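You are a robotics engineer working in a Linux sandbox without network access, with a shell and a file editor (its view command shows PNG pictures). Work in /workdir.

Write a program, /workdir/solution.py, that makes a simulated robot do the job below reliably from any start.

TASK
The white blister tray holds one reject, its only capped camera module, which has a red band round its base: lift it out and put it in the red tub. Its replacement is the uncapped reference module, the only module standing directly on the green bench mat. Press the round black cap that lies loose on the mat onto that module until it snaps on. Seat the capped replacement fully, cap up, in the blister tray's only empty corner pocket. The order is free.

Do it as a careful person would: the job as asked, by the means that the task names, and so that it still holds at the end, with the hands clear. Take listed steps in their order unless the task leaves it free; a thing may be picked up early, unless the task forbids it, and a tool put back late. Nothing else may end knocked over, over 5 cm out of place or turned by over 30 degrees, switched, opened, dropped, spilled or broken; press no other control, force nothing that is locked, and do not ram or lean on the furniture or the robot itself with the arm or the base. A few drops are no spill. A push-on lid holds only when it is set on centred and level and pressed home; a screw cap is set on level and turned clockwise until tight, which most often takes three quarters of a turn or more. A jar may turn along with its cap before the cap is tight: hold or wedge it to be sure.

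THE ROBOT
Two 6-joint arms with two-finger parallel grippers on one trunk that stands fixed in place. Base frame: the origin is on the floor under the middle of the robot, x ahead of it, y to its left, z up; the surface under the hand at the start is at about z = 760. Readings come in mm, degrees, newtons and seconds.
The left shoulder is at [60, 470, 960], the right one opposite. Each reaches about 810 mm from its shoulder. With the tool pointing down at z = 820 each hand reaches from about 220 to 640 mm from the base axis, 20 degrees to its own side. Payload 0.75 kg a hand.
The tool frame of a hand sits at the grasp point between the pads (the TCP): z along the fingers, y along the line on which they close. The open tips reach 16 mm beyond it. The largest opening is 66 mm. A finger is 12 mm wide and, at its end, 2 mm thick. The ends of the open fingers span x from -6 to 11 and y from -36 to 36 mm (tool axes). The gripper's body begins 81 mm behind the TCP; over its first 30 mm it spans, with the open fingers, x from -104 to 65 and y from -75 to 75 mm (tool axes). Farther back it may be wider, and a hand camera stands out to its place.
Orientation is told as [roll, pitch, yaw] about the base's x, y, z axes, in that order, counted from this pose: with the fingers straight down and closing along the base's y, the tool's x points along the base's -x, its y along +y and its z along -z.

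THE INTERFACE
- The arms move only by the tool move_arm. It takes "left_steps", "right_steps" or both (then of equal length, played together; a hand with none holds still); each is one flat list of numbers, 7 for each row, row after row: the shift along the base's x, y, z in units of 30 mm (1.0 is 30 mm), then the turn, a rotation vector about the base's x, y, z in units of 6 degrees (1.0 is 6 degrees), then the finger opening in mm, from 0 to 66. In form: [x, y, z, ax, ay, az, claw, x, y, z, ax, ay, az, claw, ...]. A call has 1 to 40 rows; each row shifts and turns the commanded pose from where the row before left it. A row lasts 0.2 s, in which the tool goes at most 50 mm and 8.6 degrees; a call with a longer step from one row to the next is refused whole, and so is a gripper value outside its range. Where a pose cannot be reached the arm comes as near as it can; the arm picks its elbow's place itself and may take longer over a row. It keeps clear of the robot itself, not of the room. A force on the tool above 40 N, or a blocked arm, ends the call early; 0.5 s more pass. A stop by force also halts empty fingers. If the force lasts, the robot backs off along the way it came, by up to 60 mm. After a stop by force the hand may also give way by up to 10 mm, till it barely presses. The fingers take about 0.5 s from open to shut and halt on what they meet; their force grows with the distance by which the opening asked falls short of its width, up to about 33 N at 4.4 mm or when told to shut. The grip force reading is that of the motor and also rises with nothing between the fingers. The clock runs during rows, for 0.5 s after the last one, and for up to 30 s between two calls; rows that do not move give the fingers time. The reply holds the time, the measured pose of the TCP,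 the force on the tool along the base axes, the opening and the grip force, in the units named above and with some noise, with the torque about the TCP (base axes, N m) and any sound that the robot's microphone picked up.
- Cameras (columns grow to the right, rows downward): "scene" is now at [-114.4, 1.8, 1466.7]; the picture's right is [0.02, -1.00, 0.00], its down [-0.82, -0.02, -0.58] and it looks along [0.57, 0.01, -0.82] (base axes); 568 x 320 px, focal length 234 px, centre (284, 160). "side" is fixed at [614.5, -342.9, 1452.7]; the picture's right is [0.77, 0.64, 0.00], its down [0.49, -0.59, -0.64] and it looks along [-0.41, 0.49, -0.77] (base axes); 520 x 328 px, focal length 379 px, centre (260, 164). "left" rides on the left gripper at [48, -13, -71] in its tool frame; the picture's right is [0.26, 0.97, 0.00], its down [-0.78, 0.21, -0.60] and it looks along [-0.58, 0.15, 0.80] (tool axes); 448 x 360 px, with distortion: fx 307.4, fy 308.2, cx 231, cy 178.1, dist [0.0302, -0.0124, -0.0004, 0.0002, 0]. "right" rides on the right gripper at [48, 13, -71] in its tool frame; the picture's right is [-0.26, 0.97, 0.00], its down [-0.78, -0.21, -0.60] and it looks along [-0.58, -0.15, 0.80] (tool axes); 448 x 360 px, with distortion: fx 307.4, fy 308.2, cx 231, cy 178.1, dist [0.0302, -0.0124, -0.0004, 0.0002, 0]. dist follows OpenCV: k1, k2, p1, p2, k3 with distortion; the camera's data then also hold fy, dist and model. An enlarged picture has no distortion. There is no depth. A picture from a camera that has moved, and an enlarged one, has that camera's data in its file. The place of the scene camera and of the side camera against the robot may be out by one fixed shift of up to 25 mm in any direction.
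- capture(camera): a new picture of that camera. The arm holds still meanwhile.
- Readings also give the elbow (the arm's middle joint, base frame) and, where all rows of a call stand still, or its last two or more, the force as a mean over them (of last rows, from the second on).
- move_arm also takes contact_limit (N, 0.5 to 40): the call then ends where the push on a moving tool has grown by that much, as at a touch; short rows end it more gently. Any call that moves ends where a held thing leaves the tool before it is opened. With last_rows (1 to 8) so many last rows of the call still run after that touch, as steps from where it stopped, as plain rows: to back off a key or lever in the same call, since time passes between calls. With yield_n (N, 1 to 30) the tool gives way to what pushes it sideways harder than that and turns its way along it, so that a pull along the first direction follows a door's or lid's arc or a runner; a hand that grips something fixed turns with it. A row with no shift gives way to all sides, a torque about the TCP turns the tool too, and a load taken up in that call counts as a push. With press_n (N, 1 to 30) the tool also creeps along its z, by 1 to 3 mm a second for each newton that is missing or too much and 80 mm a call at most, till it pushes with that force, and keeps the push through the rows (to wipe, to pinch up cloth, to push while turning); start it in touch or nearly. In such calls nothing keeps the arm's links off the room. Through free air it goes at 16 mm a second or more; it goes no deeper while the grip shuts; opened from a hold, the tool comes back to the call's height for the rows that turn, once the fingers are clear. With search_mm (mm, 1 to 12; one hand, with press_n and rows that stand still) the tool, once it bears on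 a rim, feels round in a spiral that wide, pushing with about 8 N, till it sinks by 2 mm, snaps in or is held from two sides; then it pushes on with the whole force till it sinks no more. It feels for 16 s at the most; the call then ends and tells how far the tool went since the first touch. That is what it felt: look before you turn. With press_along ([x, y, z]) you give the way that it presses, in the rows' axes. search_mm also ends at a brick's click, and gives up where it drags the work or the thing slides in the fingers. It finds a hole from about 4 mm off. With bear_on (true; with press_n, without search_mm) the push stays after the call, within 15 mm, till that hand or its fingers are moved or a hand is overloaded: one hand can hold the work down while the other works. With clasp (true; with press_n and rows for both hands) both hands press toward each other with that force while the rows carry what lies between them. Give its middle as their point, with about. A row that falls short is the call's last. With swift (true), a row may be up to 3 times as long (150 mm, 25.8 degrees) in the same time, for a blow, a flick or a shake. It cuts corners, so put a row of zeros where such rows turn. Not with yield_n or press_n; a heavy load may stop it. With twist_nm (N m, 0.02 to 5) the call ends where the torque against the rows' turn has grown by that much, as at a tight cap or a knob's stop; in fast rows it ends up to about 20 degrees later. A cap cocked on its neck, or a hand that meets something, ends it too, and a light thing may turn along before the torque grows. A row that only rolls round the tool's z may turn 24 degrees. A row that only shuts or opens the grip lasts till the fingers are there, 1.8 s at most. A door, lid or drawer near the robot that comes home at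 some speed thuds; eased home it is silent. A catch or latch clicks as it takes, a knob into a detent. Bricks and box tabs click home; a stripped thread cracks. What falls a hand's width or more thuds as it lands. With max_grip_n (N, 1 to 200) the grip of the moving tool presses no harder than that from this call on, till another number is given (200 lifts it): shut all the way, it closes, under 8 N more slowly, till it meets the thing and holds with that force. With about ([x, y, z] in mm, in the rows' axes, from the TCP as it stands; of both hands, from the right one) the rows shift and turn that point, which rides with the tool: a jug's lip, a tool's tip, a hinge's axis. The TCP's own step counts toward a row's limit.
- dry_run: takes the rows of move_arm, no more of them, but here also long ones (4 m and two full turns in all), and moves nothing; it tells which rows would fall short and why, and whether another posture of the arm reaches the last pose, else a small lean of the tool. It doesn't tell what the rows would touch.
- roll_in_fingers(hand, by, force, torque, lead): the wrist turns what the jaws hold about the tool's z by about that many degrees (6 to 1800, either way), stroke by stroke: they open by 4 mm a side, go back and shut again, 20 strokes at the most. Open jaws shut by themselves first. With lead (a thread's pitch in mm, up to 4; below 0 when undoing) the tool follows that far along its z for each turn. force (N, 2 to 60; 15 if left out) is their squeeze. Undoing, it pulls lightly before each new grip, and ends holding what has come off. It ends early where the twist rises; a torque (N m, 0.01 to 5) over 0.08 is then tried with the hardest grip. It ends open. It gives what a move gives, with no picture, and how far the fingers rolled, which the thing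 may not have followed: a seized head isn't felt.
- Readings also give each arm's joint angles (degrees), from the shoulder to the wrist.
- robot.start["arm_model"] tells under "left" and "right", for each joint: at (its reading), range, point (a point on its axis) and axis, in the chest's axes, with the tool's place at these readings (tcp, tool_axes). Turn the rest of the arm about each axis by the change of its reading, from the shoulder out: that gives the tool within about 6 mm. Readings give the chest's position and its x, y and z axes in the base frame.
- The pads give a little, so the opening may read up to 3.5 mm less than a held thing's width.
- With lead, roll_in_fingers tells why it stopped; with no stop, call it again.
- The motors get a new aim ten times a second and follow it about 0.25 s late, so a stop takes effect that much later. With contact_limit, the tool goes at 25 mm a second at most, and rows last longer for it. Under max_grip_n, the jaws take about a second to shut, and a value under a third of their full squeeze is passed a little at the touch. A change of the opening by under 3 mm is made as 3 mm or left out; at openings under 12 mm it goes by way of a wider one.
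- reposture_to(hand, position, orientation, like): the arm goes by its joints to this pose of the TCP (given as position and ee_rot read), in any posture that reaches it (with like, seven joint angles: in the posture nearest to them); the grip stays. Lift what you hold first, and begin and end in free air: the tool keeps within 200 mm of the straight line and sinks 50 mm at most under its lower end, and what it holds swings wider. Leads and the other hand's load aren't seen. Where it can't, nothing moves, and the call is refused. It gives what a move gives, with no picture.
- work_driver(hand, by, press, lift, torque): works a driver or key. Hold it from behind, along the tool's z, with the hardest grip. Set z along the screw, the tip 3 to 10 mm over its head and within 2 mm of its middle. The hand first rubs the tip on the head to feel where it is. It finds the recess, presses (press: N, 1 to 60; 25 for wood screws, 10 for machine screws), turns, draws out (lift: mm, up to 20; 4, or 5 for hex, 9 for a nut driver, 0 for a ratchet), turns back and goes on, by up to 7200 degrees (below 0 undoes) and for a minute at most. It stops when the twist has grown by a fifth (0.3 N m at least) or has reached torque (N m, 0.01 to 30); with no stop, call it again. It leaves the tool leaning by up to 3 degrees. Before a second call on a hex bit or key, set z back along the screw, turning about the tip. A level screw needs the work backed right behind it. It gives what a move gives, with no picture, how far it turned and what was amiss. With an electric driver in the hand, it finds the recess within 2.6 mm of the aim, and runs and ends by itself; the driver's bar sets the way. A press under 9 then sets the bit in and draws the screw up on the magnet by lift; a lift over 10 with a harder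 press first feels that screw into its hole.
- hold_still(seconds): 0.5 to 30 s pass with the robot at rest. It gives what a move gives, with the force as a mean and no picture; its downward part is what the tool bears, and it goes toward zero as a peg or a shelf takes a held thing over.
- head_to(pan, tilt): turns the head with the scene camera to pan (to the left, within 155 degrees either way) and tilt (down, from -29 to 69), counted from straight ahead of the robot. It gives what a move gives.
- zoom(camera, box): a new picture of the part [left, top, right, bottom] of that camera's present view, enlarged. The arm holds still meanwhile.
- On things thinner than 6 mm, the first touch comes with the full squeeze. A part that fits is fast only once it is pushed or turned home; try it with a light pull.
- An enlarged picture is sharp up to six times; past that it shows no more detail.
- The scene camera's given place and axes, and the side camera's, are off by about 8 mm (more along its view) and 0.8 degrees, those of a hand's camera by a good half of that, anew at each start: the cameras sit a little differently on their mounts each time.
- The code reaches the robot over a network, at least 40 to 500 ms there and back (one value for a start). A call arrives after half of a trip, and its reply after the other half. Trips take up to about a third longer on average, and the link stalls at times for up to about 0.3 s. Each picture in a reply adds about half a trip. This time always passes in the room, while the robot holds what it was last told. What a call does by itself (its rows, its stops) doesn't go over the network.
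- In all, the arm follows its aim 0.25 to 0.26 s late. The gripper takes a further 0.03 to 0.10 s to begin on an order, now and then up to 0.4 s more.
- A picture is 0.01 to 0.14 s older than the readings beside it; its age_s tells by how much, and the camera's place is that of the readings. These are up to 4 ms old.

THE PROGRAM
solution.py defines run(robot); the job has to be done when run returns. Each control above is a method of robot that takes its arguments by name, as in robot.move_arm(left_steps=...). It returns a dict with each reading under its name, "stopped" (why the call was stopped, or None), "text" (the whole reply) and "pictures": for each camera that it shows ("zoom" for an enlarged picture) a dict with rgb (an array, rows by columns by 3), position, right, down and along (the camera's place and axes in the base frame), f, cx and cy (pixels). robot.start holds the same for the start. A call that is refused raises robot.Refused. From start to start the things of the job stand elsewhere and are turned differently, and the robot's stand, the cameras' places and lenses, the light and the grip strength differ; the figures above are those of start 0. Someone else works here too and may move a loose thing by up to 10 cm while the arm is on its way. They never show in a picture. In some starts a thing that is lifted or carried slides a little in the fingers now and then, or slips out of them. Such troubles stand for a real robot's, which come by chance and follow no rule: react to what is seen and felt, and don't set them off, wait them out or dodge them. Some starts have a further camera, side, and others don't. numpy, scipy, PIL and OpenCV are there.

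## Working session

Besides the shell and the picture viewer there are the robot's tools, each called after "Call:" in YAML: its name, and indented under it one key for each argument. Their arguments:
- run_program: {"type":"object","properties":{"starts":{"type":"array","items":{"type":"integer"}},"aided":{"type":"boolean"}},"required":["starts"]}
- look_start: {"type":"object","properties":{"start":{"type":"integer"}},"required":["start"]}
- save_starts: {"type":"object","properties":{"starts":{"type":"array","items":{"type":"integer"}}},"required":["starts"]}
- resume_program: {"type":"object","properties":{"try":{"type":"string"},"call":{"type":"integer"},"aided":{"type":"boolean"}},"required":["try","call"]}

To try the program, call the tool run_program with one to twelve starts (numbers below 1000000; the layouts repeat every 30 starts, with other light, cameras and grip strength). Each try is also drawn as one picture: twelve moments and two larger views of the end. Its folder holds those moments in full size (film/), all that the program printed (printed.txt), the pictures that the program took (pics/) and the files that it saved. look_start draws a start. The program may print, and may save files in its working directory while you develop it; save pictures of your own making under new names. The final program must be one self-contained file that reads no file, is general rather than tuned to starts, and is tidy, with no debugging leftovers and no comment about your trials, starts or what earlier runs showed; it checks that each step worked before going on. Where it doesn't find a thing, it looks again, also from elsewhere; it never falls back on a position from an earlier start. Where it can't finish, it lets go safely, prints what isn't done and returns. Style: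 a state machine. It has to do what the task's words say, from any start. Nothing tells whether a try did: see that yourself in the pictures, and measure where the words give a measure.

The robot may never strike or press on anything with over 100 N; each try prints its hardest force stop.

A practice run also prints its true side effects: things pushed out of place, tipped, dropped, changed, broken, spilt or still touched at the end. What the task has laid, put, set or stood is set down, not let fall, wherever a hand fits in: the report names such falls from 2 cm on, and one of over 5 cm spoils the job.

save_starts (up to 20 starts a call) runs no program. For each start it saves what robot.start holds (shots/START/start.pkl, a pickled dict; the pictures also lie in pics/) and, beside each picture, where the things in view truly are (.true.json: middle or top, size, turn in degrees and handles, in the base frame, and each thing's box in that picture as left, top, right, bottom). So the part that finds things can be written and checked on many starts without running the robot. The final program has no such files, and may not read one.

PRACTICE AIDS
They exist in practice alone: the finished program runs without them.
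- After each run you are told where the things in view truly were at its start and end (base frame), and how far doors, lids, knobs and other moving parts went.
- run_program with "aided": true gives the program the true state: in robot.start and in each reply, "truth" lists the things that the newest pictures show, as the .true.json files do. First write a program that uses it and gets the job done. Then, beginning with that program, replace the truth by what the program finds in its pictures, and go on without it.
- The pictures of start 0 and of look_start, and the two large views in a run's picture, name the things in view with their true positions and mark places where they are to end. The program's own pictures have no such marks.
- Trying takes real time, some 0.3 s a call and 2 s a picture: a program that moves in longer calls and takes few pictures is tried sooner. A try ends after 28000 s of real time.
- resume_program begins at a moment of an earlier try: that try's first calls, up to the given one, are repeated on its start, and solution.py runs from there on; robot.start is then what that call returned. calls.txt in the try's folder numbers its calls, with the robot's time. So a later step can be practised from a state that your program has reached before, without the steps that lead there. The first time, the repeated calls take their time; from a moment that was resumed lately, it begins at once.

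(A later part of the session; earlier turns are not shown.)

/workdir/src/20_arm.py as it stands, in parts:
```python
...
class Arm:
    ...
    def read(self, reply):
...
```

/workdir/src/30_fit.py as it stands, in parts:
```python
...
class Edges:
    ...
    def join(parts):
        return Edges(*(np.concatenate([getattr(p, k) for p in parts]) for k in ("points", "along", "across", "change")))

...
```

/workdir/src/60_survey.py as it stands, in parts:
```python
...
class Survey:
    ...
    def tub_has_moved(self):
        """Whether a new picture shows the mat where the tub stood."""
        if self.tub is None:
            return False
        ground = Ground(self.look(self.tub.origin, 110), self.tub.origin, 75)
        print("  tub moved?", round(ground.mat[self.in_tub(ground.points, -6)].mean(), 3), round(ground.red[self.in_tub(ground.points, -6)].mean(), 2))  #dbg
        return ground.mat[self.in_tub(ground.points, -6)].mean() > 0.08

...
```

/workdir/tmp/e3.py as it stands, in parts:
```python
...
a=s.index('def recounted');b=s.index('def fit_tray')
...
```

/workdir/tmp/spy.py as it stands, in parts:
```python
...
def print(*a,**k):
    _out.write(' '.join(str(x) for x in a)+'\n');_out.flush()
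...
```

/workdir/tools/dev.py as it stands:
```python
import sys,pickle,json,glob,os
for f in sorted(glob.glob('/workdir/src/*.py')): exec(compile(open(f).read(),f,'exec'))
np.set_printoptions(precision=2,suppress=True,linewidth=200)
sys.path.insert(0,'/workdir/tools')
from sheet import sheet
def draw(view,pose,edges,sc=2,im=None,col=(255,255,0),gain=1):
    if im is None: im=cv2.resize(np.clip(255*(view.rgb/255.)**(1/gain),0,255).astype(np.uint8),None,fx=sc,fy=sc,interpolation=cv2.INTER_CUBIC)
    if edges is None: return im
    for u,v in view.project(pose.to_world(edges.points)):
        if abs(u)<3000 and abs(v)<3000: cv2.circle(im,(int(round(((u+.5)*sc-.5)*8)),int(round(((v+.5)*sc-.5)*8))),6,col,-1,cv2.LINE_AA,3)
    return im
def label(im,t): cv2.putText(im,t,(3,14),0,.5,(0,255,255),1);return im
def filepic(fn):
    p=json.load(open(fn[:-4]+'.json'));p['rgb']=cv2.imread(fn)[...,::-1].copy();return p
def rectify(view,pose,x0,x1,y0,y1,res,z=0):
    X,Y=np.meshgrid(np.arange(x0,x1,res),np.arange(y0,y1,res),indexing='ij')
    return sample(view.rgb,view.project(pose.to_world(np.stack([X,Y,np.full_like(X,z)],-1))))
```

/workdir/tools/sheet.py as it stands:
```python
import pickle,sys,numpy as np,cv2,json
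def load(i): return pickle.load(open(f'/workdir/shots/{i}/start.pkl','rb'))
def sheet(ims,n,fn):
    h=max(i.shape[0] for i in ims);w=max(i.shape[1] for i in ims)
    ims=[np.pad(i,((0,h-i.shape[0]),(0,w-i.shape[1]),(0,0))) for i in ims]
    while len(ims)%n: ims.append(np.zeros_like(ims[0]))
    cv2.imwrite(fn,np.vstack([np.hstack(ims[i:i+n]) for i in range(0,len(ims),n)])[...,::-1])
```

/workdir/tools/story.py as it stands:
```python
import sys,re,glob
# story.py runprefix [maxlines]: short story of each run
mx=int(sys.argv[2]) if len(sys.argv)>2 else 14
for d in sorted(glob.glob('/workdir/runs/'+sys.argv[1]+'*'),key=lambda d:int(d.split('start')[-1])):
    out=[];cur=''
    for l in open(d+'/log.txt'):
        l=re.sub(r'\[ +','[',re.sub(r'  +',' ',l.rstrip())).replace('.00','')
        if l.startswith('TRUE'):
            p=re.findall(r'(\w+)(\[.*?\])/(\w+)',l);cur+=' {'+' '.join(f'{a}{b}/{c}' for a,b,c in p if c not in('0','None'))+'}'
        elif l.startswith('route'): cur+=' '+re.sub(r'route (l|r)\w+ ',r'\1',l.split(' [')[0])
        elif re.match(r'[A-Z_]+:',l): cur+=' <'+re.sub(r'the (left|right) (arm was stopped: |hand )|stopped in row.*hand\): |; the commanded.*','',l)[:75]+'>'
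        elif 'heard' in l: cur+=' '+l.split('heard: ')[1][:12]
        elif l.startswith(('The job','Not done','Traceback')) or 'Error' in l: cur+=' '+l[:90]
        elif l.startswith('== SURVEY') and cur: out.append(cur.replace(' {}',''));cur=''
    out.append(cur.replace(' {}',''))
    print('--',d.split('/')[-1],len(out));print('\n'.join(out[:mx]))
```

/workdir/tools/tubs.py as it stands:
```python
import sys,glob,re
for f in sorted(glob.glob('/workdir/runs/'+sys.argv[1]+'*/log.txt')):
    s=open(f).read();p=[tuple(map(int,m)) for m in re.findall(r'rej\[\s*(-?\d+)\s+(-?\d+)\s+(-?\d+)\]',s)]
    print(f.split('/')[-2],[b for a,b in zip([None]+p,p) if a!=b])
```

Call:
run_program:
  starts: [186,188,189,190,191,192,193,194]
  aided: true

```text
start 186: the program ran to its end; ended at 420 s after 294 calls; force stops 0; side effects: reject tub was pushed out of place; picture: runs/051_start186/film.png
truly, at the start (base frame, mm): red-banded reject module middle [432.0, -153.0, 771.0], turned -90.0 degrees; reject tub middle [362.0, 100.0, 777.0], turned -96.0 degrees; reference module middle [481.0, 178.0, 770.0], turned 30.0 degrees; fourth end pocket top [432.0, -86.0, 761.0], turned 90.0 degrees; round cap middle [470.0, 130.0, 766.0], turned -90.0 degrees; round cap middle [432.0, -153.0, 778.0], turned -90.0 degrees; camera module middle [432.0, -220.0, 771.0], turned 90.0 degrees; camera module middle [431.0, -255.0, 771.0], turned 89.0 degrees; camera module middle [466.0, -221.0, 771.0], turned 88.0 degrees; camera module middle [499.0, -86.0, 771.0], turned 91.0 degrees; camera module middle [466.0, -254.0, 771.0], turned 85.0 degrees; camera module middle [500.0, -154.0, 771.0], turned 88.0 degrees; camera module middle [499.0, -187.0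, 771.0], turned 98.0 degrees; camera module middle [500.0, -120.0, 771.0], turned 90.0 degrees; camera module middle [500.0, -221.0, 771.0], turned 93.0 degrees; camera module middle [533.0, -86.0, 771.0], turned 89.0 degrees
truly, at the end (base frame, mm): red-banded reject module middle [386.0, 173.0, 774.0], turned -67.0 degrees; reject tub middle [388.0, 172.0, 777.0], turned -98.0 degrees; reference module middle [436.0, -80.0, 771.0], turned -5.0 degrees; fourth end pocket top [435.0, -81.0, 761.0], turned 89.0 degrees; camera module middle [431.0, -250.0, 771.0], turned 88.0 degrees; round cap middle [386.0, 173.0, 781.0], turned -67.0 degrees; camera module middle [432.0, -215.0, 771.0], turned 89.0 degrees; camera module middle [466.0, -250.0, 771.0], turned 85.0 degrees; camera module middle [466.0, -216.0, 771.0], turned 87.0 degrees; camera module middle [500.0, -251.0, 771.0], turned 96.0 degrees; camera module middle [500.0, -217.0, 771.0], turned 92.0 degrees; camera module middle [533.0, -251.0, 771.0], turned 85.0 degrees; camera module middle [500.0, -183.0, 771.0], turned 97.0 degrees; camera module middle [534.0, -218.0, 771.0], turned 89.0 degrees; camera module middle [501.0, -150.0, 771.0], turned 87.0 degrees; round cap middle [436.0, -80.0, 778.0], turned -163.0 degrees

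start 188: the program ran to its end; ended at 355 s after 225 calls; force stops 0; side effects: reject tub was pushed out of place; picture: runs/051_start188/film.png
truly, at the start (base frame, mm): red-banded reject module middle [432.0, -53.0, 771.0], turned -90.0 degrees; reject tub middle [372.0, 141.0, 777.0], turned 43.0 degrees; reference module middle [520.0, 179.0, 770.0], turned -123.0 degrees; fourth end pocket top [432.0, 14.0, 761.0], turned 90.0 degrees; round cap middle [432.0, -53.0, 778.0], turned -90.0 degrees; camera module middle [432.0, -120.0, 771.0], turned 90.0 degrees; round cap middle [470.0, 230.0, 766.0], turned -90.0 degrees; camera module middle [431.0, -154.0, 771.0], turned 89.0 degrees; camera module middle [466.0, -121.0, 771.0], turned 88.0 degrees; camera module middle [466.0, -154.0, 771.0], turned 85.0 degrees; camera module middle [499.0, -87.0, 771.0], turned 98.0 degrees; camera module middle [500.0, -54.0, 771.0], turned 88.0 degrees; camera module middle [500.0, -20.0, 771.0], turned 90.0 degrees; camera module middle [500.0, -121.0, 771.0], turned 93.0 degrees; camera module middle [499.0, 14.0, 771.0], turned 91.0 degrees; camera module middle [500.0, -155.0, 771.0], turned 97.0 degrees
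truly, at the end (base frame, mm): red-banded reject module middle [437.0, 159.0, 774.0], turned -98.0 degrees; reject tub middle [438.0, 163.0, 777.0], turned 43.0 degrees; reference module middle [434.0, 12.0, 771.0], turned -48.0 degrees; fourth end pocket top [433.0, 13.0, 761.0], turned 90.0 degrees; round cap middle [437.0, 159.0, 781.0], turned -98.0 degrees; camera module middle [432.0, -155.0, 771.0], turned 89.0 degrees; camera module middle [467.0, -155.0, 771.0], turned 85.0 degrees; camera module middle [432.0, -121.0, 771.0], turned 90.0 degrees; camera module middle [467.0, -122.0, 771.0], turned 88.0 degrees; camera module middle [501.0, -156.0, 771.0], turned 97.0 degrees; camera module middle [501.0, -122.0, 771.0], turned 93.0 degrees; camera module middle [534.0, -155.0, 771.0], turned 86.0 degrees; camera module middle [500.0, -88.0, 771.0], turned 98.0 degrees; camera module middle [535.0, -122.0, 771.0], turned 90.0 degrees

start 189: the program ran to its end; ended at 257 s after 231 calls; force stops 0; side effects: reject tub was pushed out of place; picture: runs/051_start189/film.png
truly, at the start (base frame, mm): red-banded reject module middle [382.0, -203.0, 771.0], turned -90.0 degrees; reject tub middle [316.0, 27.0, 777.0], turned -125.0 degrees; reference module middle [319.0, -100.0, 770.0], turned -128.0 degrees; fourth end pocket top [382.0, -136.0, 761.0], turned 90.0 degrees; camera module middle [416.0, -271.0, 771.0], turned 88.0 degrees; camera module middle [416.0, -304.0, 771.0], turned 85.0 degrees; camera module middle [450.0, -271.0, 771.0], turned 93.0 degrees; camera module middle [382.0, -270.0, 771.0], turned 90.0 degrees; camera module middle [450.0, -305.0, 771.0], turned 97.0 degrees; camera module middle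 [381.0, -305.0, 771.0], turned 89.0 degrees; round cap middle [382.0, -203.0, 778.0], turned -90.0 degrees; camera module middle [449.0, -237.0, 771.0], turned 98.0 degrees; camera module middle [484.0, -271.0, 771.0], turned 90.0 degrees; camera module middle [483.0, -304.0, 771.0], turned 86.0 degrees; camera module middle [483.0, -237.0, 771.0], turned 98.0 degrees; camera module middle [450.0, -204.0, 771.0], turned 88.0 degrees
truly, at the end (base frame, mm): red-banded reject module middle [327.0, 79.0, 774.0], turned -68.0 degrees; reject tub middle [326.0, 77.0, 777.0], turned -127.0 degrees; reference module middle [387.0, -131.0, 771.0], turned -134.0 degrees; fourth end pocket top [386.0, -132.0, 761.0], turned 89.0 degrees; camera module middle [382.0, -301.0, 771.0], turned 88.0 degrees; camera module middle [383.0, -266.0, 771.0], turned 89.0 degrees; camera module middle [417.0, -301.0, 771.0], turned 85.0 degrees; camera module middle [417.0, -267.0, 771.0], turned 87.0 degrees; camera module middle [451.0, -302.0, 771.0], turned 96.0 degrees; camera module middle [451.0, -268.0, 771.0], turned 92.0 degrees; camera module middle [484.0, -302.0, 771.0], turned 85.0 degrees; camera module middle [451.0, -234.0, 771.0], turned 97.0 degrees; camera module middle [485.0, -269.0, 771.0], turned 89.0 degrees; camera module middle [452.0, -201.0, 771.0], turned 87.0 degrees; round cap middle [387.0, -131.0, 778.0], turned -20.0 degrees; camera module middle [485.0, -235.0, 771.0], turned 97.0 degrees

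start 190: the program ran to its end; ended at 254 s after 182 calls; force stops 1, the hardest at 42 N; side effects: none; picture: runs/051_start190/film.png
truly, at the start (base frame, mm): red-banded reject module middle [382.0, -103.0, 771.0], turned -90.0 degrees; reject tub middle [335.0, 94.0, 777.0], turned -175.0 degrees; reference module middle [469.0, 133.0, 770.0], turned -152.0 degrees; fourth end pocket top [382.0, -36.0, 761.0], turned 90.0 degrees; round cap middle [382.0, -103.0, 778.0], turned -90.0 degrees; camera module middle [382.0, -170.0, 771.0], turned 90.0 degrees; camera module middle [450.0, -104.0, 771.0], turned 88.0 degrees; camera module middle [450.0, -70.0, 771.0], turned 90.0 degrees; camera module middle [416.0, -171.0, 771.0], turned 88.0 degrees; camera module middle [449.0, -36.0, 771.0], turned 91.0 degrees; camera module middle [449.0, -137.0, 771.0], turned 98.0 degrees; camera module middle [381.0, -205.0, 771.0], turned 89.0 degrees; camera module middle [450.0, -171.0, 771.0], turned 93.0 degrees; camera module middle [416.0, -204.0, 771.0], turned 85.0 degrees; camera module middle [483.0, -104.0, 771.0], turned 95.0 degrees; camera module middle [484.0, -69.0, 771.0], turned 90.0 degrees
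truly, at the end (base frame, mm): red-banded reject module middle [345.0, 94.0, 774.0], turned -72.0 degrees; reject tub middle [338.0, 91.0, 777.0], turned -174.0 degrees; reference module middle [382.0, -36.0, 771.0], turned -175.0 degrees; fourth end pocket top [382.0, -36.0, 761.0], turned 90.0 degrees; camera module middle [382.0, -205.0, 771.0], turned 89.0 degrees; camera module middle [416.0, -205.0, 771.0], turned 85.0 degrees; camera module middle [382.0, -171.0, 771.0], turned 90.0 degrees; camera module middle [450.0, -205.0, 771.0], turned 97.0 degrees; camera module middle [416.0, -171.0, 771.0], turned 88.0 degrees; round cap middle [345.0, 94.0, 781.0], turned -72.0 degrees; camera module middle [450.0, -171.0, 771.0], turned 93.0 degrees; camera module middle [484.0, -205.0, 771.0], turned 86.0 degrees; camera module middle [484.0, -171.0, 771.0], turned 90.0 degrees; camera module middle [450.0, -137.0, 771.0], turned 98.0 degrees; camera module middle [517.0, -205.0, 771.0], turned 91.0 degrees; camera module middle [483.0, -137.0, 771.0], turned 98.0 degrees

start 191: the program ran to its end; ended at 183 s after 167 calls; force stops 0; side effects: reject tub was pushed out of place; picture: runs/051_start191/film.png
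truly, at the start (base frame, mm): red-banded reject module middle [382.0, -103.0, 771.0], turned -90.0 degrees; reject tub middle [368.0, 49.0, 777.0], turned 84.0 degrees; reference module middle [297.0, 163.0, 770.0], turned 65.0 degrees; fourth end pocket top [382.0, -36.0, 761.0], turned 90.0 degrees; round cap middle [382.0, -103.0, 778.0], turned -90.0 degrees; camera module middle [382.0, -170.0, 771.0], turned 90.0 degrees; camera module middle [449.0, -36.0, 771.0], turned 91.0 degrees; camera module middle [450.0, -70.0, 771.0], turned 90.0 degrees; camera module middle [450.0, -104.0, 771.0], turned 88.0 degrees; camera module middle [416.0, -171.0, 771.0], turned 88.0 degrees; camera module middle [381.0, -205.0, 771.0], turned 89.0 degrees; camera module middle [449.0, -137.0, 771.0], turned 98.0 degrees; camera module middle [483.0, -36.0, 771.0], turned 89.0 degrees; camera module middle [484.0, -69.0, 771.0], turned 90.0 degrees; camera module middle [416.0, -204.0, 771.0], turned 85.0 degrees; camera module middle [450.0, -171.0, 771.0], turned 93.0 degrees
truly, at the end (base frame, mm): red-banded reject module middle [304.0, 83.0, 774.0], turned -67.0 degrees; reject tub middle [303.0, 84.0, 777.0], turned 87.0 degrees; reference module middle [383.0, -38.0, 771.0], turned 78.0 degrees; fourth end pocket top [383.0, -38.0, 761.0], turned 90.0 degrees; camera module middle [383.0, -206.0, 771.0], turned 89.0 degrees; camera module middle [417.0, -206.0, 771.0], turned 86.0 degrees; camera module middle [383.0, -172.0, 771.0], turned 90.0 degrees; camera module middle [451.0, -206.0, 771.0], turned 97.0 degrees; camera module middle [417.0, -172.0, 771.0], turned 88.0 degrees; camera module middle [451.0, -172.0, 771.0], turned 93.0 degrees; camera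 module middle [485.0, -206.0, 771.0], turned 86.0 degrees; round cap middle [304.0, 83.0, 781.0], turned -67.0 degrees; camera module middle [485.0, -172.0, 771.0], turned 90.0 degrees; camera module middle [450.0, -138.0, 771.0], turned 98.0 degrees; camera module middle [518.0, -206.0, 771.0], turned 91.0 degrees; camera module middle [484.0, -138.0, 771.0], turned 98.0 degrees

start 192: the program ran to its end; ended at 289 s after 230 calls; force stops 0; side effects: none; picture: runs/051_start192/film.png
truly, at the start (base frame, mm): red-banded reject module middle [382.0, -203.0, 771.0], turned -90.0 degrees; reject tub middle [307.0, 25.0, 777.0], turned -52.0 degrees; reference module middle [498.0, 50.0, 770.0], turned 11.0 degrees; fourth end pocket top [382.0, -136.0, 761.0], turned 90.0 degrees; round cap middle [420.0, 80.0, 766.0], turned -90.0 degrees; round cap middle [382.0, -203.0, 778.0], turned -90.0 degrees; camera module middle [382.0, -270.0, 771.0], turned 90.0 degrees; camera module middle [450.0, -204.0, 771.0], turned 88.0 degrees; camera module middle [416.0, -271.0, 771.0], turned 88.0 degrees; camera module middle [450.0, -170.0, 771.0], turned 90.0 degrees; camera module middle [449.0, -237.0, 771.0], turned 98.0 degrees; camera module middle [381.0, -305.0, 771.0], turned 89.0 degrees; camera module middle [449.0, -136.0, 771.0], turned 91.0 degrees; camera module middle [450.0, -271.0, 771.0], turned 93.0 degrees; camera module middle [416.0, -304.0, 771.0], turned 85.0 degrees; camera module middle [483.0, -204.0, 771.0], turned 95.0 degrees
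truly, at the end (base frame, mm): red-banded reject module middle [310.0, -1.0, 774.0], turned -71.0 degrees; reject tub middle [306.0, 5.0, 777.0], turned -51.0 degrees; reference module middle [385.0, -133.0, 771.0], turned -37.0 degrees; fourth end pocket top [384.0, -134.0, 761.0], turned 89.0 degrees; camera module middle [382.0, -303.0, 771.0], turned 88.0 degrees; camera module middle [383.0, -268.0, 771.0], turned 89.0 degrees; camera module middle [417.0, -303.0, 771.0], turned 85.0 degrees; camera module middle [417.0, -269.0, 771.0], turned 87.0 degrees; camera module middle [450.0, -303.0, 771.0], turned 96.0 degrees; camera module middle [451.0, -269.0, 771.0], turned 93.0 degrees; camera module middle [450.0, -235.0, 771.0], turned 98.0 degrees; camera module middle [484.0, -303.0, 771.0], turned 85.0 degrees; camera module middle [485.0, -270.0, 771.0], turned 89.0 degrees; camera module middle [451.0, -202.0, 771.0], turned 88.0 degrees; round cap middle [385.0, -133.0, 778.0], turned -90.0 degrees; camera module middle [484.0, -236.0, 771.0], turned 97.0 degrees

start 193: the program ran to its end; ended at 600 s after 292 calls; force stops 0; side effects: none; picture: runs/051_start193/film.png
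truly, at the start (base frame, mm): red-banded reject module middle [382.0, -3.0, 771.0], turned -90.0 degrees; reject tub middle [307.0, 215.0, 777.0], turned -131.0 degrees; reference module middle [474.0, 231.0, 770.0], turned 85.0 degrees; fourth end pocket top [382.0, 64.0, 761.0], turned 90.0 degrees; round cap middle [382.0, -3.0, 778.0], turned -90.0 degrees; camera module middle [382.0, -70.0, 771.0], turned 90.0 degrees; camera module middle [381.0, -105.0, 771.0], turned 89.0 degrees; camera module middle [416.0, -71.0, 771.0], turned 88.0 degrees; camera module middle [416.0, -104.0, 771.0], turned 85.0 degrees; camera module middle [449.0, -37.0, 771.0], turned 98.0 degrees; camera module middle [450.0, -71.0, 771.0], turned 93.0 degrees; camera module middle [450.0, -4.0, 771.0], turned 88.0 degrees; round cap middle [420.0, 280.0, 766.0], turned -90.0 degrees; camera module middle [450.0, -105.0, 771.0], turned 97.0 degrees; camera module middle [450.0, 30.0, 771.0], turned 90.0 degrees; camera module middle [483.0, -37.0, 771.0], turned 98.0 degrees
truly, at the end (base frame, mm): reject tub middle [350.0, 222.0, 777.0], turned -128.0 degrees; reference module middle [467.0, 321.0, 772.0], turned 43.0 degrees; fourth end pocket top [382.0, 64.0, 761.0], turned 90.0 degrees; round cap middle [473.0, 314.0, 772.0], turned -137.0 degrees; camera module middle [381.0, -105.0, 771.0], turned 89.0 degrees; camera module middle [416.0, -104.0, 771.0], turned 85.0 degrees; camera module middle [382.0, -70.0, 771.0], turned 90.0 degrees; camera module middle [450.0, -105.0, 771.0], turned 97.0 degrees; round cap middle [592.0, -466.0, 770.0], turned -90.0 degrees; camera module middle [416.0, -71.0, 771.0], turned 88.0 degrees; cap tub middle [600.0, -485.0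, 785.0], turned -90.0 degrees; camera module middle [483.0, -104.0, 771.0], turned 86.0 degrees; round cap middle [594.0, -500.0, 770.0], turned -90.0 degrees; camera module middle [449.0, 64.0, 771.0], turned 91.0 degrees; camera module middle [450.0, -71.0, 771.0], turned 93.0 degrees; oval cover middle [627.0, -352.0, 769.0], turned -76.0 degrees

start 194: the program ran to its end; ended at 224 s after 199 calls; force stops 1, the hardest at 40 N; side effects: none; picture: runs/051_start194/film.png
truly, at the start (base frame, mm): red-banded reject module middle [432.0, -203.0, 771.0], turned -90.0 degrees; reject tub middle [340.0, 25.0, 777.0], turned 96.0 degrees; reference module middle [399.0, 130.0, 770.0], turned 165.0 degrees; fourth end pocket top [432.0, -136.0, 761.0], turned 90.0 degrees; round cap middle [432.0, -203.0, 778.0], turned -90.0 degrees; camera module middle [432.0, -270.0, 771.0], turned 90.0 degrees; camera module middle [431.0, -305.0, 771.0], turned 89.0 degrees; camera module middle [466.0, -271.0, 771.0], turned 88.0 degrees; round cap middle [470.0, 80.0, 766.0], turned -90.0 degrees; camera module middle [500.0, -204.0, 771.0], turned 88.0 degrees; camera module middle [499.0, -237.0, 771.0], turned 98.0 degrees; camera module middle [466.0, -304.0, 771.0], turned 85.0 degrees; camera module middle [500.0, -170.0, 771.0], turned 90.0 degrees; camera module middle [500.0, -271.0, 771.0], turned 93.0 degrees; camera module middle [499.0, -136.0, 771.0], turned 91.0 degrees; camera module middle [500.0, -305.0, 771.0], turned 97.0 degrees
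truly, at the end (base frame, mm): red-banded reject module middle [343.0, 24.0, 774.0], turned -56.0 degrees; reject tub middle [341.0, 22.0, 777.0], turned 97.0 degrees; reference module middle [434.0, -134.0, 771.0], turned 110.0 degrees; fourth end pocket top [433.0, -135.0, 761.0], turned 90.0 degrees; camera module middle [432.0, -304.0, 771.0], turned 89.0 degrees; camera module middle [432.0, -269.0, 771.0], turned 90.0 degrees; camera module middle [466.0, -304.0, 771.0], turned 85.0 degrees; camera module middle [466.0, -270.0, 771.0], turned 88.0 degrees; camera module middle [500.0, -304.0, 771.0], turned 97.0 degrees; camera module middle [500.0, -270.0, 771.0], turned 93.0 degrees; camera module middle [500.0, -236.0, 771.0], turned 98.0 degrees; camera module middle [534.0, -304.0, 771.0], turned 86.0 degrees; round cap middle [434.0, -134.0, 778.0], turned -137.0 degrees; camera module middle [534.0, -270.0, 771.0], turned 89.0 degrees; camera module middle [500.0, -203.0, 771.0], turned 88.0 degrees; camera module middle [533.0, -236.0, 771.0], turned 97.0 degrees
```

```bash
cd /workdir; python3 tools/story.py 051 | cut -c1-220; python3 tools/tubs.py 051; grep -h "tub moved\|recalled" runs/051*/log.txt | sed 's/tub moved?//' | tr '\n' ';'
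```

```text
-- 051_start186 9
 l1.5 PRESS_CAP <DRAG: cap [24 73 0] tub [387 172 777] gap 35> <PICK_UP: the tub has been moved>
 l1.6 SET_ASIDE
 l0.8 SET_ASIDE <PICK_UP: the uncapped module is no longer where it was>
 l0.2 PRESS_CAP snap
 l0.0 SET_ASIDE
 r0.0 SEAT
 r0.0 SET_ASIDE
 l1.4 DISCARD
 The job is done.
-- 051_start188 7
 l0.1 PRESS_CAP snap
 l0.0 SEAT <DRAG: seat [57 18 0] tub [438 166 777] gap 34> <PICK_UP: the tub has been moved>
 l11.0 SEAT <PICK_UP: something is in the left hand's way>
 l5.4 SET_ASIDE
 l0.0 SEAT
 l3.7 DISCARD
 The job is done.
-- 051_start189 6
 l0.2 PRESS_CAP <DRAG: cap [4 44 0] tub [326 77 777] gap 20> <PICK_UP: the tub has been moved>
 l1.9 SET_ASIDE
 r0.0 PRESS_CAP snap
 r0.0 SEAT
 r1.7 DISCARD
 The job is done.
-- 051_start190 5
 l0.1 PRESS_CAP <PICK_UP: the force on the tool passed its limit at 42 N (the readings are f>
 l0.1 PRESS_CAP snap
 l0.1 SEAT
 r3.3 DISCARD
 The job is done.
-- 051_start191 5
 l0.1 PRESS_CAP <DRAG: module [-67 31 0] tub [303 84 777] gap 19> <PICK_UP: the tub has been moved>
 l0.2 PRESS_CAP snap
 l0.3 SEAT
 r0.7 DISCARD
 The job is done.
-- 051_start192 7
 l0.2 PRESS_CAP <DRAG: cap [45 -5 0] tub [357 26 777] gap 30> <PICK_UP: the tub has been moved>
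 l1.7 SET_ASIDE <PICK_UP: the left fingers are 0 mm apart, which is no part's width>
 l0.2 PRESS_CAP snap
 l0.4 SET_ASIDE
 r0.1 SEAT
 r1.5 DISCARD
 The job is done.
-- 051_start193 13
 l0.1 PRESS_CAP <DRAG: cap [49 11 0] tub [350 222 777] gap 41> <PICK_UP: the tub has been moved>
 l1.3 PRESS_CAP snap
 l0.1 SEAT <PICK_UP: the held thing left the tool>
 l0.5 SEAT {rou[450 252 773]/90 ref[454 247 773]/90} l5.5 SET_ASIDE <PICK_UP: the held thing left the tool>
 l3.4 SEAT {rou[478 218 773]/90 ref[473 223 773]/90} l17.0 SET_ASIDE pop
 l22.7 PRESS_CAP {rou[473 314 772]/90 ref[467 321 772]/90} <PICK_UP: does not see the loose cap>
 l23.6 PRESS_CAP {rou[473 314 772]/90 ref[467 321 772]/90} <PICK_UP: does not see the loose cap>
 l0.5 PRESS_CAP {rou[473 314 772]/90 ref[467 321 772]/90} <PICK_UP: does not see the loose cap>
 l36.2 PRESS_CAP {rou[473 314 772]/90 ref[467 321 772]/90} l7.5 SET_ASIDE <PICK_UP: does not see the loose cap>
 l26.8 PRESS_CAP {rou[473 314 772]/90 ref[467 321 772]/90} l34.5 SET_ASIDE <PICK_UP: does not see the loose cap>
 {rou[473 314 772]/90 ref[467 321 772]/90} <SURVEY: the loose cap is not in sight>
 l28.0 PRESS_CAP {rou[473 314 772]/90 ref[467 321 772]/90} <PICK_UP: does not see the loose cap>
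 {rou[473 314 772]/90 ref[467 321 772]/90} Not done: the cap is not snapped onto the replacement; the replacement is not seated in th
-- 051_start194 6
 l0.0 PRESS_CAP snap
 l0.5 SET_ASIDE <PICK_UP: the force on the tool passed its limit at 40 N (the readings are f>
 l0.5 SET_ASIDE
 r0.4 SEAT
 r0.9 DISCARD
 The job is done.
051_start186 [(362, 100, 777), (387, 172, 777), (388, 172, 777)]
051_start188 [(372, 141, 777), (438, 166, 777), (438, 163, 777)]
051_start189 [(316, 27, 777), (326, 77, 777)]
051_start190 [(335, 94, 777), (338, 90, 777), (338, 91, 777)]
051_start191 [(368, 49, 777), (303, 84, 777)]
051_start192 [(307, 25, 777), (357, 26, 777), (306, 5, 777)]
051_start193 [(307, 215, 777), (350, 222, 777)]
051_start194 [(340, 25, 777), (341, 22, 777)]
   0.875 0.11;   0.0 1.0;  recalled [ 472.03  116.52  760.00];   0.0 1.0;  recalled [ 489.00  164.00  760.00];  recalled [ 472.03  116.52  760.00];   0.0 1.0;  recalled [ 489.00  164.00  760.00];  recalled [ 472.03  116.52  760.00];   0.0 1.0;  recalled [ 489.00  164.00  760.00];  recalled [ 472.03  116.52  760.00];   0.0 1.0;  recalled [ 489.00  164.00  760.00];  recalled [ 472.03  116.52  760.00];   0.0 1.0;  recalled [ 489.00  164.00  760.00];  recalled [ 472.03  116.52  760.00];   0.0 0.9;  recalled [ 489.00  164.00  760.00];  recalled [ 472.03  116.52  760.00];   0.0 1.0;   0.772 0.2;   0.0 1.0;   0.0 1.0;  recalled [ 523.64  188.41  760.00];   0.0 1.0;  recalled [ 523.64  188.41  760.00];   0.0 1.0;  recalled [ 523.64  188.41  760.00];   0.525 0.46;   0.0 1.0;  recalled [ 421.50   86.00  760.00];   0.0 1.0;  recalled [ 421.50   86.00  760.00];   0.0 1.0;  recalled [ 421.50   86.00  760.00];   0.0 1.0;  recalled [ 421.50   86.00  760.00];   0.0 1.0;   0.0 1.0;   0.0 1.0;   0.573 0.41;   0.0 1.0;   0.0 1.0;   0.0 1.0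;   0.534 0.45;   0.0 1.0;   0.0 1.0;   0.0 1.0;   0.0 1.0;   0.0 1.0;   0.46 0.53;   0.0 1.0;  recalled [ 422.87  272.04  760.00];   0.0 1.0;  recalled [ 422.87  272.04  760.00];   0.0 1.0;  recalled [ 465.00  242.00  760.00];  recalled [ 422.87  272.04  760.00];   0.0 1.0;  recalled [ 465.00  242.00  760.00];  recalled [ 422.87  272.04  760.00];  recalled [ 465.00  242.00  760.00];  recalled [ 422.87  272.04  760.00];  recalled [ 465.00  242.00  760.00];  recalled [ 422.87  272.04  760.00];  recalled [ 465.00  242.00  760.00];  recalled [ 422.87  272.04  760.00];  recalled [ 465.00  242.00  760.00];  recalled [ 422.87  272.04  760.00];  recalled [ 465.00  242.00  760.00];  recalled [ 422.87  272.04  760.00];  recalled [ 465.00  242.00  760.00];  recalled [ 422.87  272.04  760.00];   0.0 1.0;   0.0 1.0;   0.0 1.0;   0.0 1.0;
```

```bash
cd /workdir; for s in 190 194; do grep -B5 -m1 "!! stopped" runs/051_start$s/log.txt | cut -c1-130; echo; done; grep -n "== \|!! \|TRUE\|route\|roll\|lower\|survey" runs/051_start193/log.txt | sed -n 28,75p | cut -c1-150
```

```text
  greys [0.6, 0.18, 0.18]
  seated? (0, 3) 0.78 [-1.10 -0.08 23.05]
route left 0.1 PRESS_CAP [(451, 0, 16), (519, 0, 16)] 0
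TRUE rou[ 420  180  766]/0 ref[ 469  133  770]/0 red[ 382 -103  771]/0 rej[ 335   94  777]/0
== PICK_UP t=7
   !! stopped 14 stopped in row 2 (left hand): the force on the tool passed its limit at 42 N (the readings are from after the sto

  darkened [ 0.00  0.00  0.00  0.00]
survey [ 536.39 -213.96  771.00] [ 327.43   30.17  760.01] capped module[ 383  134]
route left 0.5 SET_ASIDE [(466, 0, 22), (618, -30, 22)] 0
TRUE rou[ 400  129  777]/0 ref[ 400  129  770]/0 red[ 432 -203  771]/0 rej[ 340   25  777]/0
== PICK_UP t=62
   !! stopped 71 stopped in row 2 (left hand): the force on the tool passed its limit at 40 N (the readings are from after the sto

107:route left 5.5 SET_ASIDE [(461, -26, 22), (515, -90, -26)] 40
120:   !! stopped 143 stopped in row 7 (left hand): the held thing left the tool; the commanded pose is now the measured one
122:== RECOVER t=201
123:== LET_GO t=202
125:== SURVEY t=206
129:survey [501.09 -28.71 771.00] [ 355.04  216.74  759.99] None[ 482  215]
132:route left 3.4 SEAT [(465, -15, 16), (525, 0, 16)] 0
133:TRUE rou[ 478  218  773]/90 ref[ 473  223  773]/90 red[382  -3 771]/0 rej[ 350  222  777]/0
134:== PICK_UP t=209
138:route left 17.0 SET_ASIDE [(486, -19, -10), (444, -30, 30)] 52
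152:== SET_ASIDE t=257
155:  lower 1.7 [-7.10  3.30  8.90]
157:  lower 0.5 [-7.50  3.10 11.80]
158:  roll 51 [-0.61  0.79 -0.00] [ 15.73  16.66  16.93]
159:   !! 180 heard: pop
161:== SURVEY t=276
166:survey [501.09 -28.71 771.00] [ 355.05  216.73  759.99] None[ 477  314]
169:route left 22.7 PRESS_CAP [(445, 0, 12), (485, 15, 12)] 0
170:TRUE rou[ 473  314  772]/90 ref[ 467  321  772]/90 red[382  -3 771]/0 rej[ 350  222  777]/0
171:== PICK_UP t=279
188:== RECOVER t=310
189:== LET_GO t=310
190:== SURVEY t=310
195:survey [501.09 -28.71 771.00] [ 355.09  216.78  759.99] None[ 477  314]
198:route left 23.6 PRESS_CAP [(413, -15, 12), (485, 15, 12)] 0
199:TRUE rou[ 473  314  772]/90 ref[ 467  321  772]/90 red[382  -3 771]/0 rej[ 350  222  777]/0
200:== PICK_UP t=321
217:== RECOVER t=350
218:== LET_GO t=350
219:== SURVEY t=350
224:survey [501.09 -28.71 771.00] [ 355.03  216.69  759.99] None[ 477  314]
227:route left 0.5 PRESS_CAP [(465, 15, 16), (485, 0, 16)] 0
228:TRUE rou[ 473  314  772]/90 ref[ 467  321  772]/90 red[382  -3 771]/0 rej[ 350  222  777]/0
229:== PICK_UP t=362
251:== RECOVER t=399
252:== LET_GO t=399
253:== SURVEY t=399
258:survey [501.09 -28.71 771.00] [ 355.08  216.76  759.99] None[ 477  314]
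261:route left 36.2 PRESS_CAP [(425, 30, 16), (485, 60, 16)] 0
262:TRUE rou[ 473  314  772]/90 ref[ 467  321  772]/90 red[382  -3 771]/0 rej[ 350  222  777]/0
263:== PICK_UP t=410
284:route left 7.5 SET_ASIDE [(444, -31, -2), (384, -30, 30)] 60
301:== RECOVER t=486
302:== LET_GO t=486
303:== SURVEY t=486
308:survey [501.09 -28.71 771.00] [ 355.01  216.71  759.99] None[ 477  314]
311:route left 26.8 PRESS_CAP [(389, 0, 16), (485, 60, 16)] 0
312:TRUE rou[ 473  314  772]/90 ref[ 467  321  772]/90 red[382  -3 771]/0 rej[ 350  222  777]/0
```

```bash
cd /workdir; cat > tmp/v4.py <<'E'
exec(open('/workdir/tools/dev.py').read())
_,T,log=pickle.load(open(f'runs/{sys.argv[1]}/data.pkl','rb'))
if len(sys.argv)==2: print(' '.join(f"{e['n']}{e['tag'][:2]}" for e in log));sys.exit()
ims=[]
for e in log:
  if str(e['n']) in sys.argv[2:]:
    p=e['pic'];im=np.clip(255*(p['rgb']/255.)**0.75,0,255).astype(np.uint8)
    im=cv2.resize(im,(400,int(400*im.shape[0]/im.shape[1])),interpolation=cv2.INTER_AREA)[:322]
    ims.append(label(np.pad(im,((0,322-im.shape[0]),(0,0),(0,0))),f"{e['n']} {e['tag']}"))
sheet(ims,4,'tmp/a.png')
E
python3 tmp/v4.py 051_start193 | cut -c1-900
```

```text
4SU 5SU 6SU 7SU 8SU 9SU 18PI 20PI 21PI 22PI 25SU 26SU 27SU 28SU 29SU 31PI 32PI 33PI 35PI 37PI 39PI 41PI 43PI 47PI 49PR 51PR 53PR 54PR 56PR 58PR 60PR 62PR 64PR 66PR 68PR 70PR 72PR 74PR 76PR 78PR 80PR 82PR 91SU 92SU 93SU 94SU 97PI 98PI 99PI 102PI 104PI 106PI 108PI 110PI 119SU 120SU 121SU 122SU 124PI 125PI 127PI 128PI 129PI 132PI 134PI 136PI 138PI 140PI 149SU 150SU 151SU 152SU 154PI 155PI 157PI 158PI 159PI 161PI 163PI 165PI 167PI 169PI 185SU 186SU 187SU 188SU 190PI 191PI 193PI 194PI 196PI 197PI 200SU 201SU 202SU 203SU 205PI 206PI 208PI 209PI 211PI 212PI 215SU 216SU 217SU 218SU 220PI 221PI 223PI 224PI 225PI 227PI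 228PI 231SU 232SU 233SU 234SU 236PI 237PI 239PI 240PI 241PI 243PI 244PI 246PI 247PI 249PI 250PI 252PI 253PI 256SU 257SU 258SU 259SU 261PI 262PI 264PI 265PI 267PI 268PI 270PI 271PI 274SU 275SU 276SU 277SU 279SU 280SU 281SU 282SU 284PI 285PI 287PI 288PI 290PI 291PI
```

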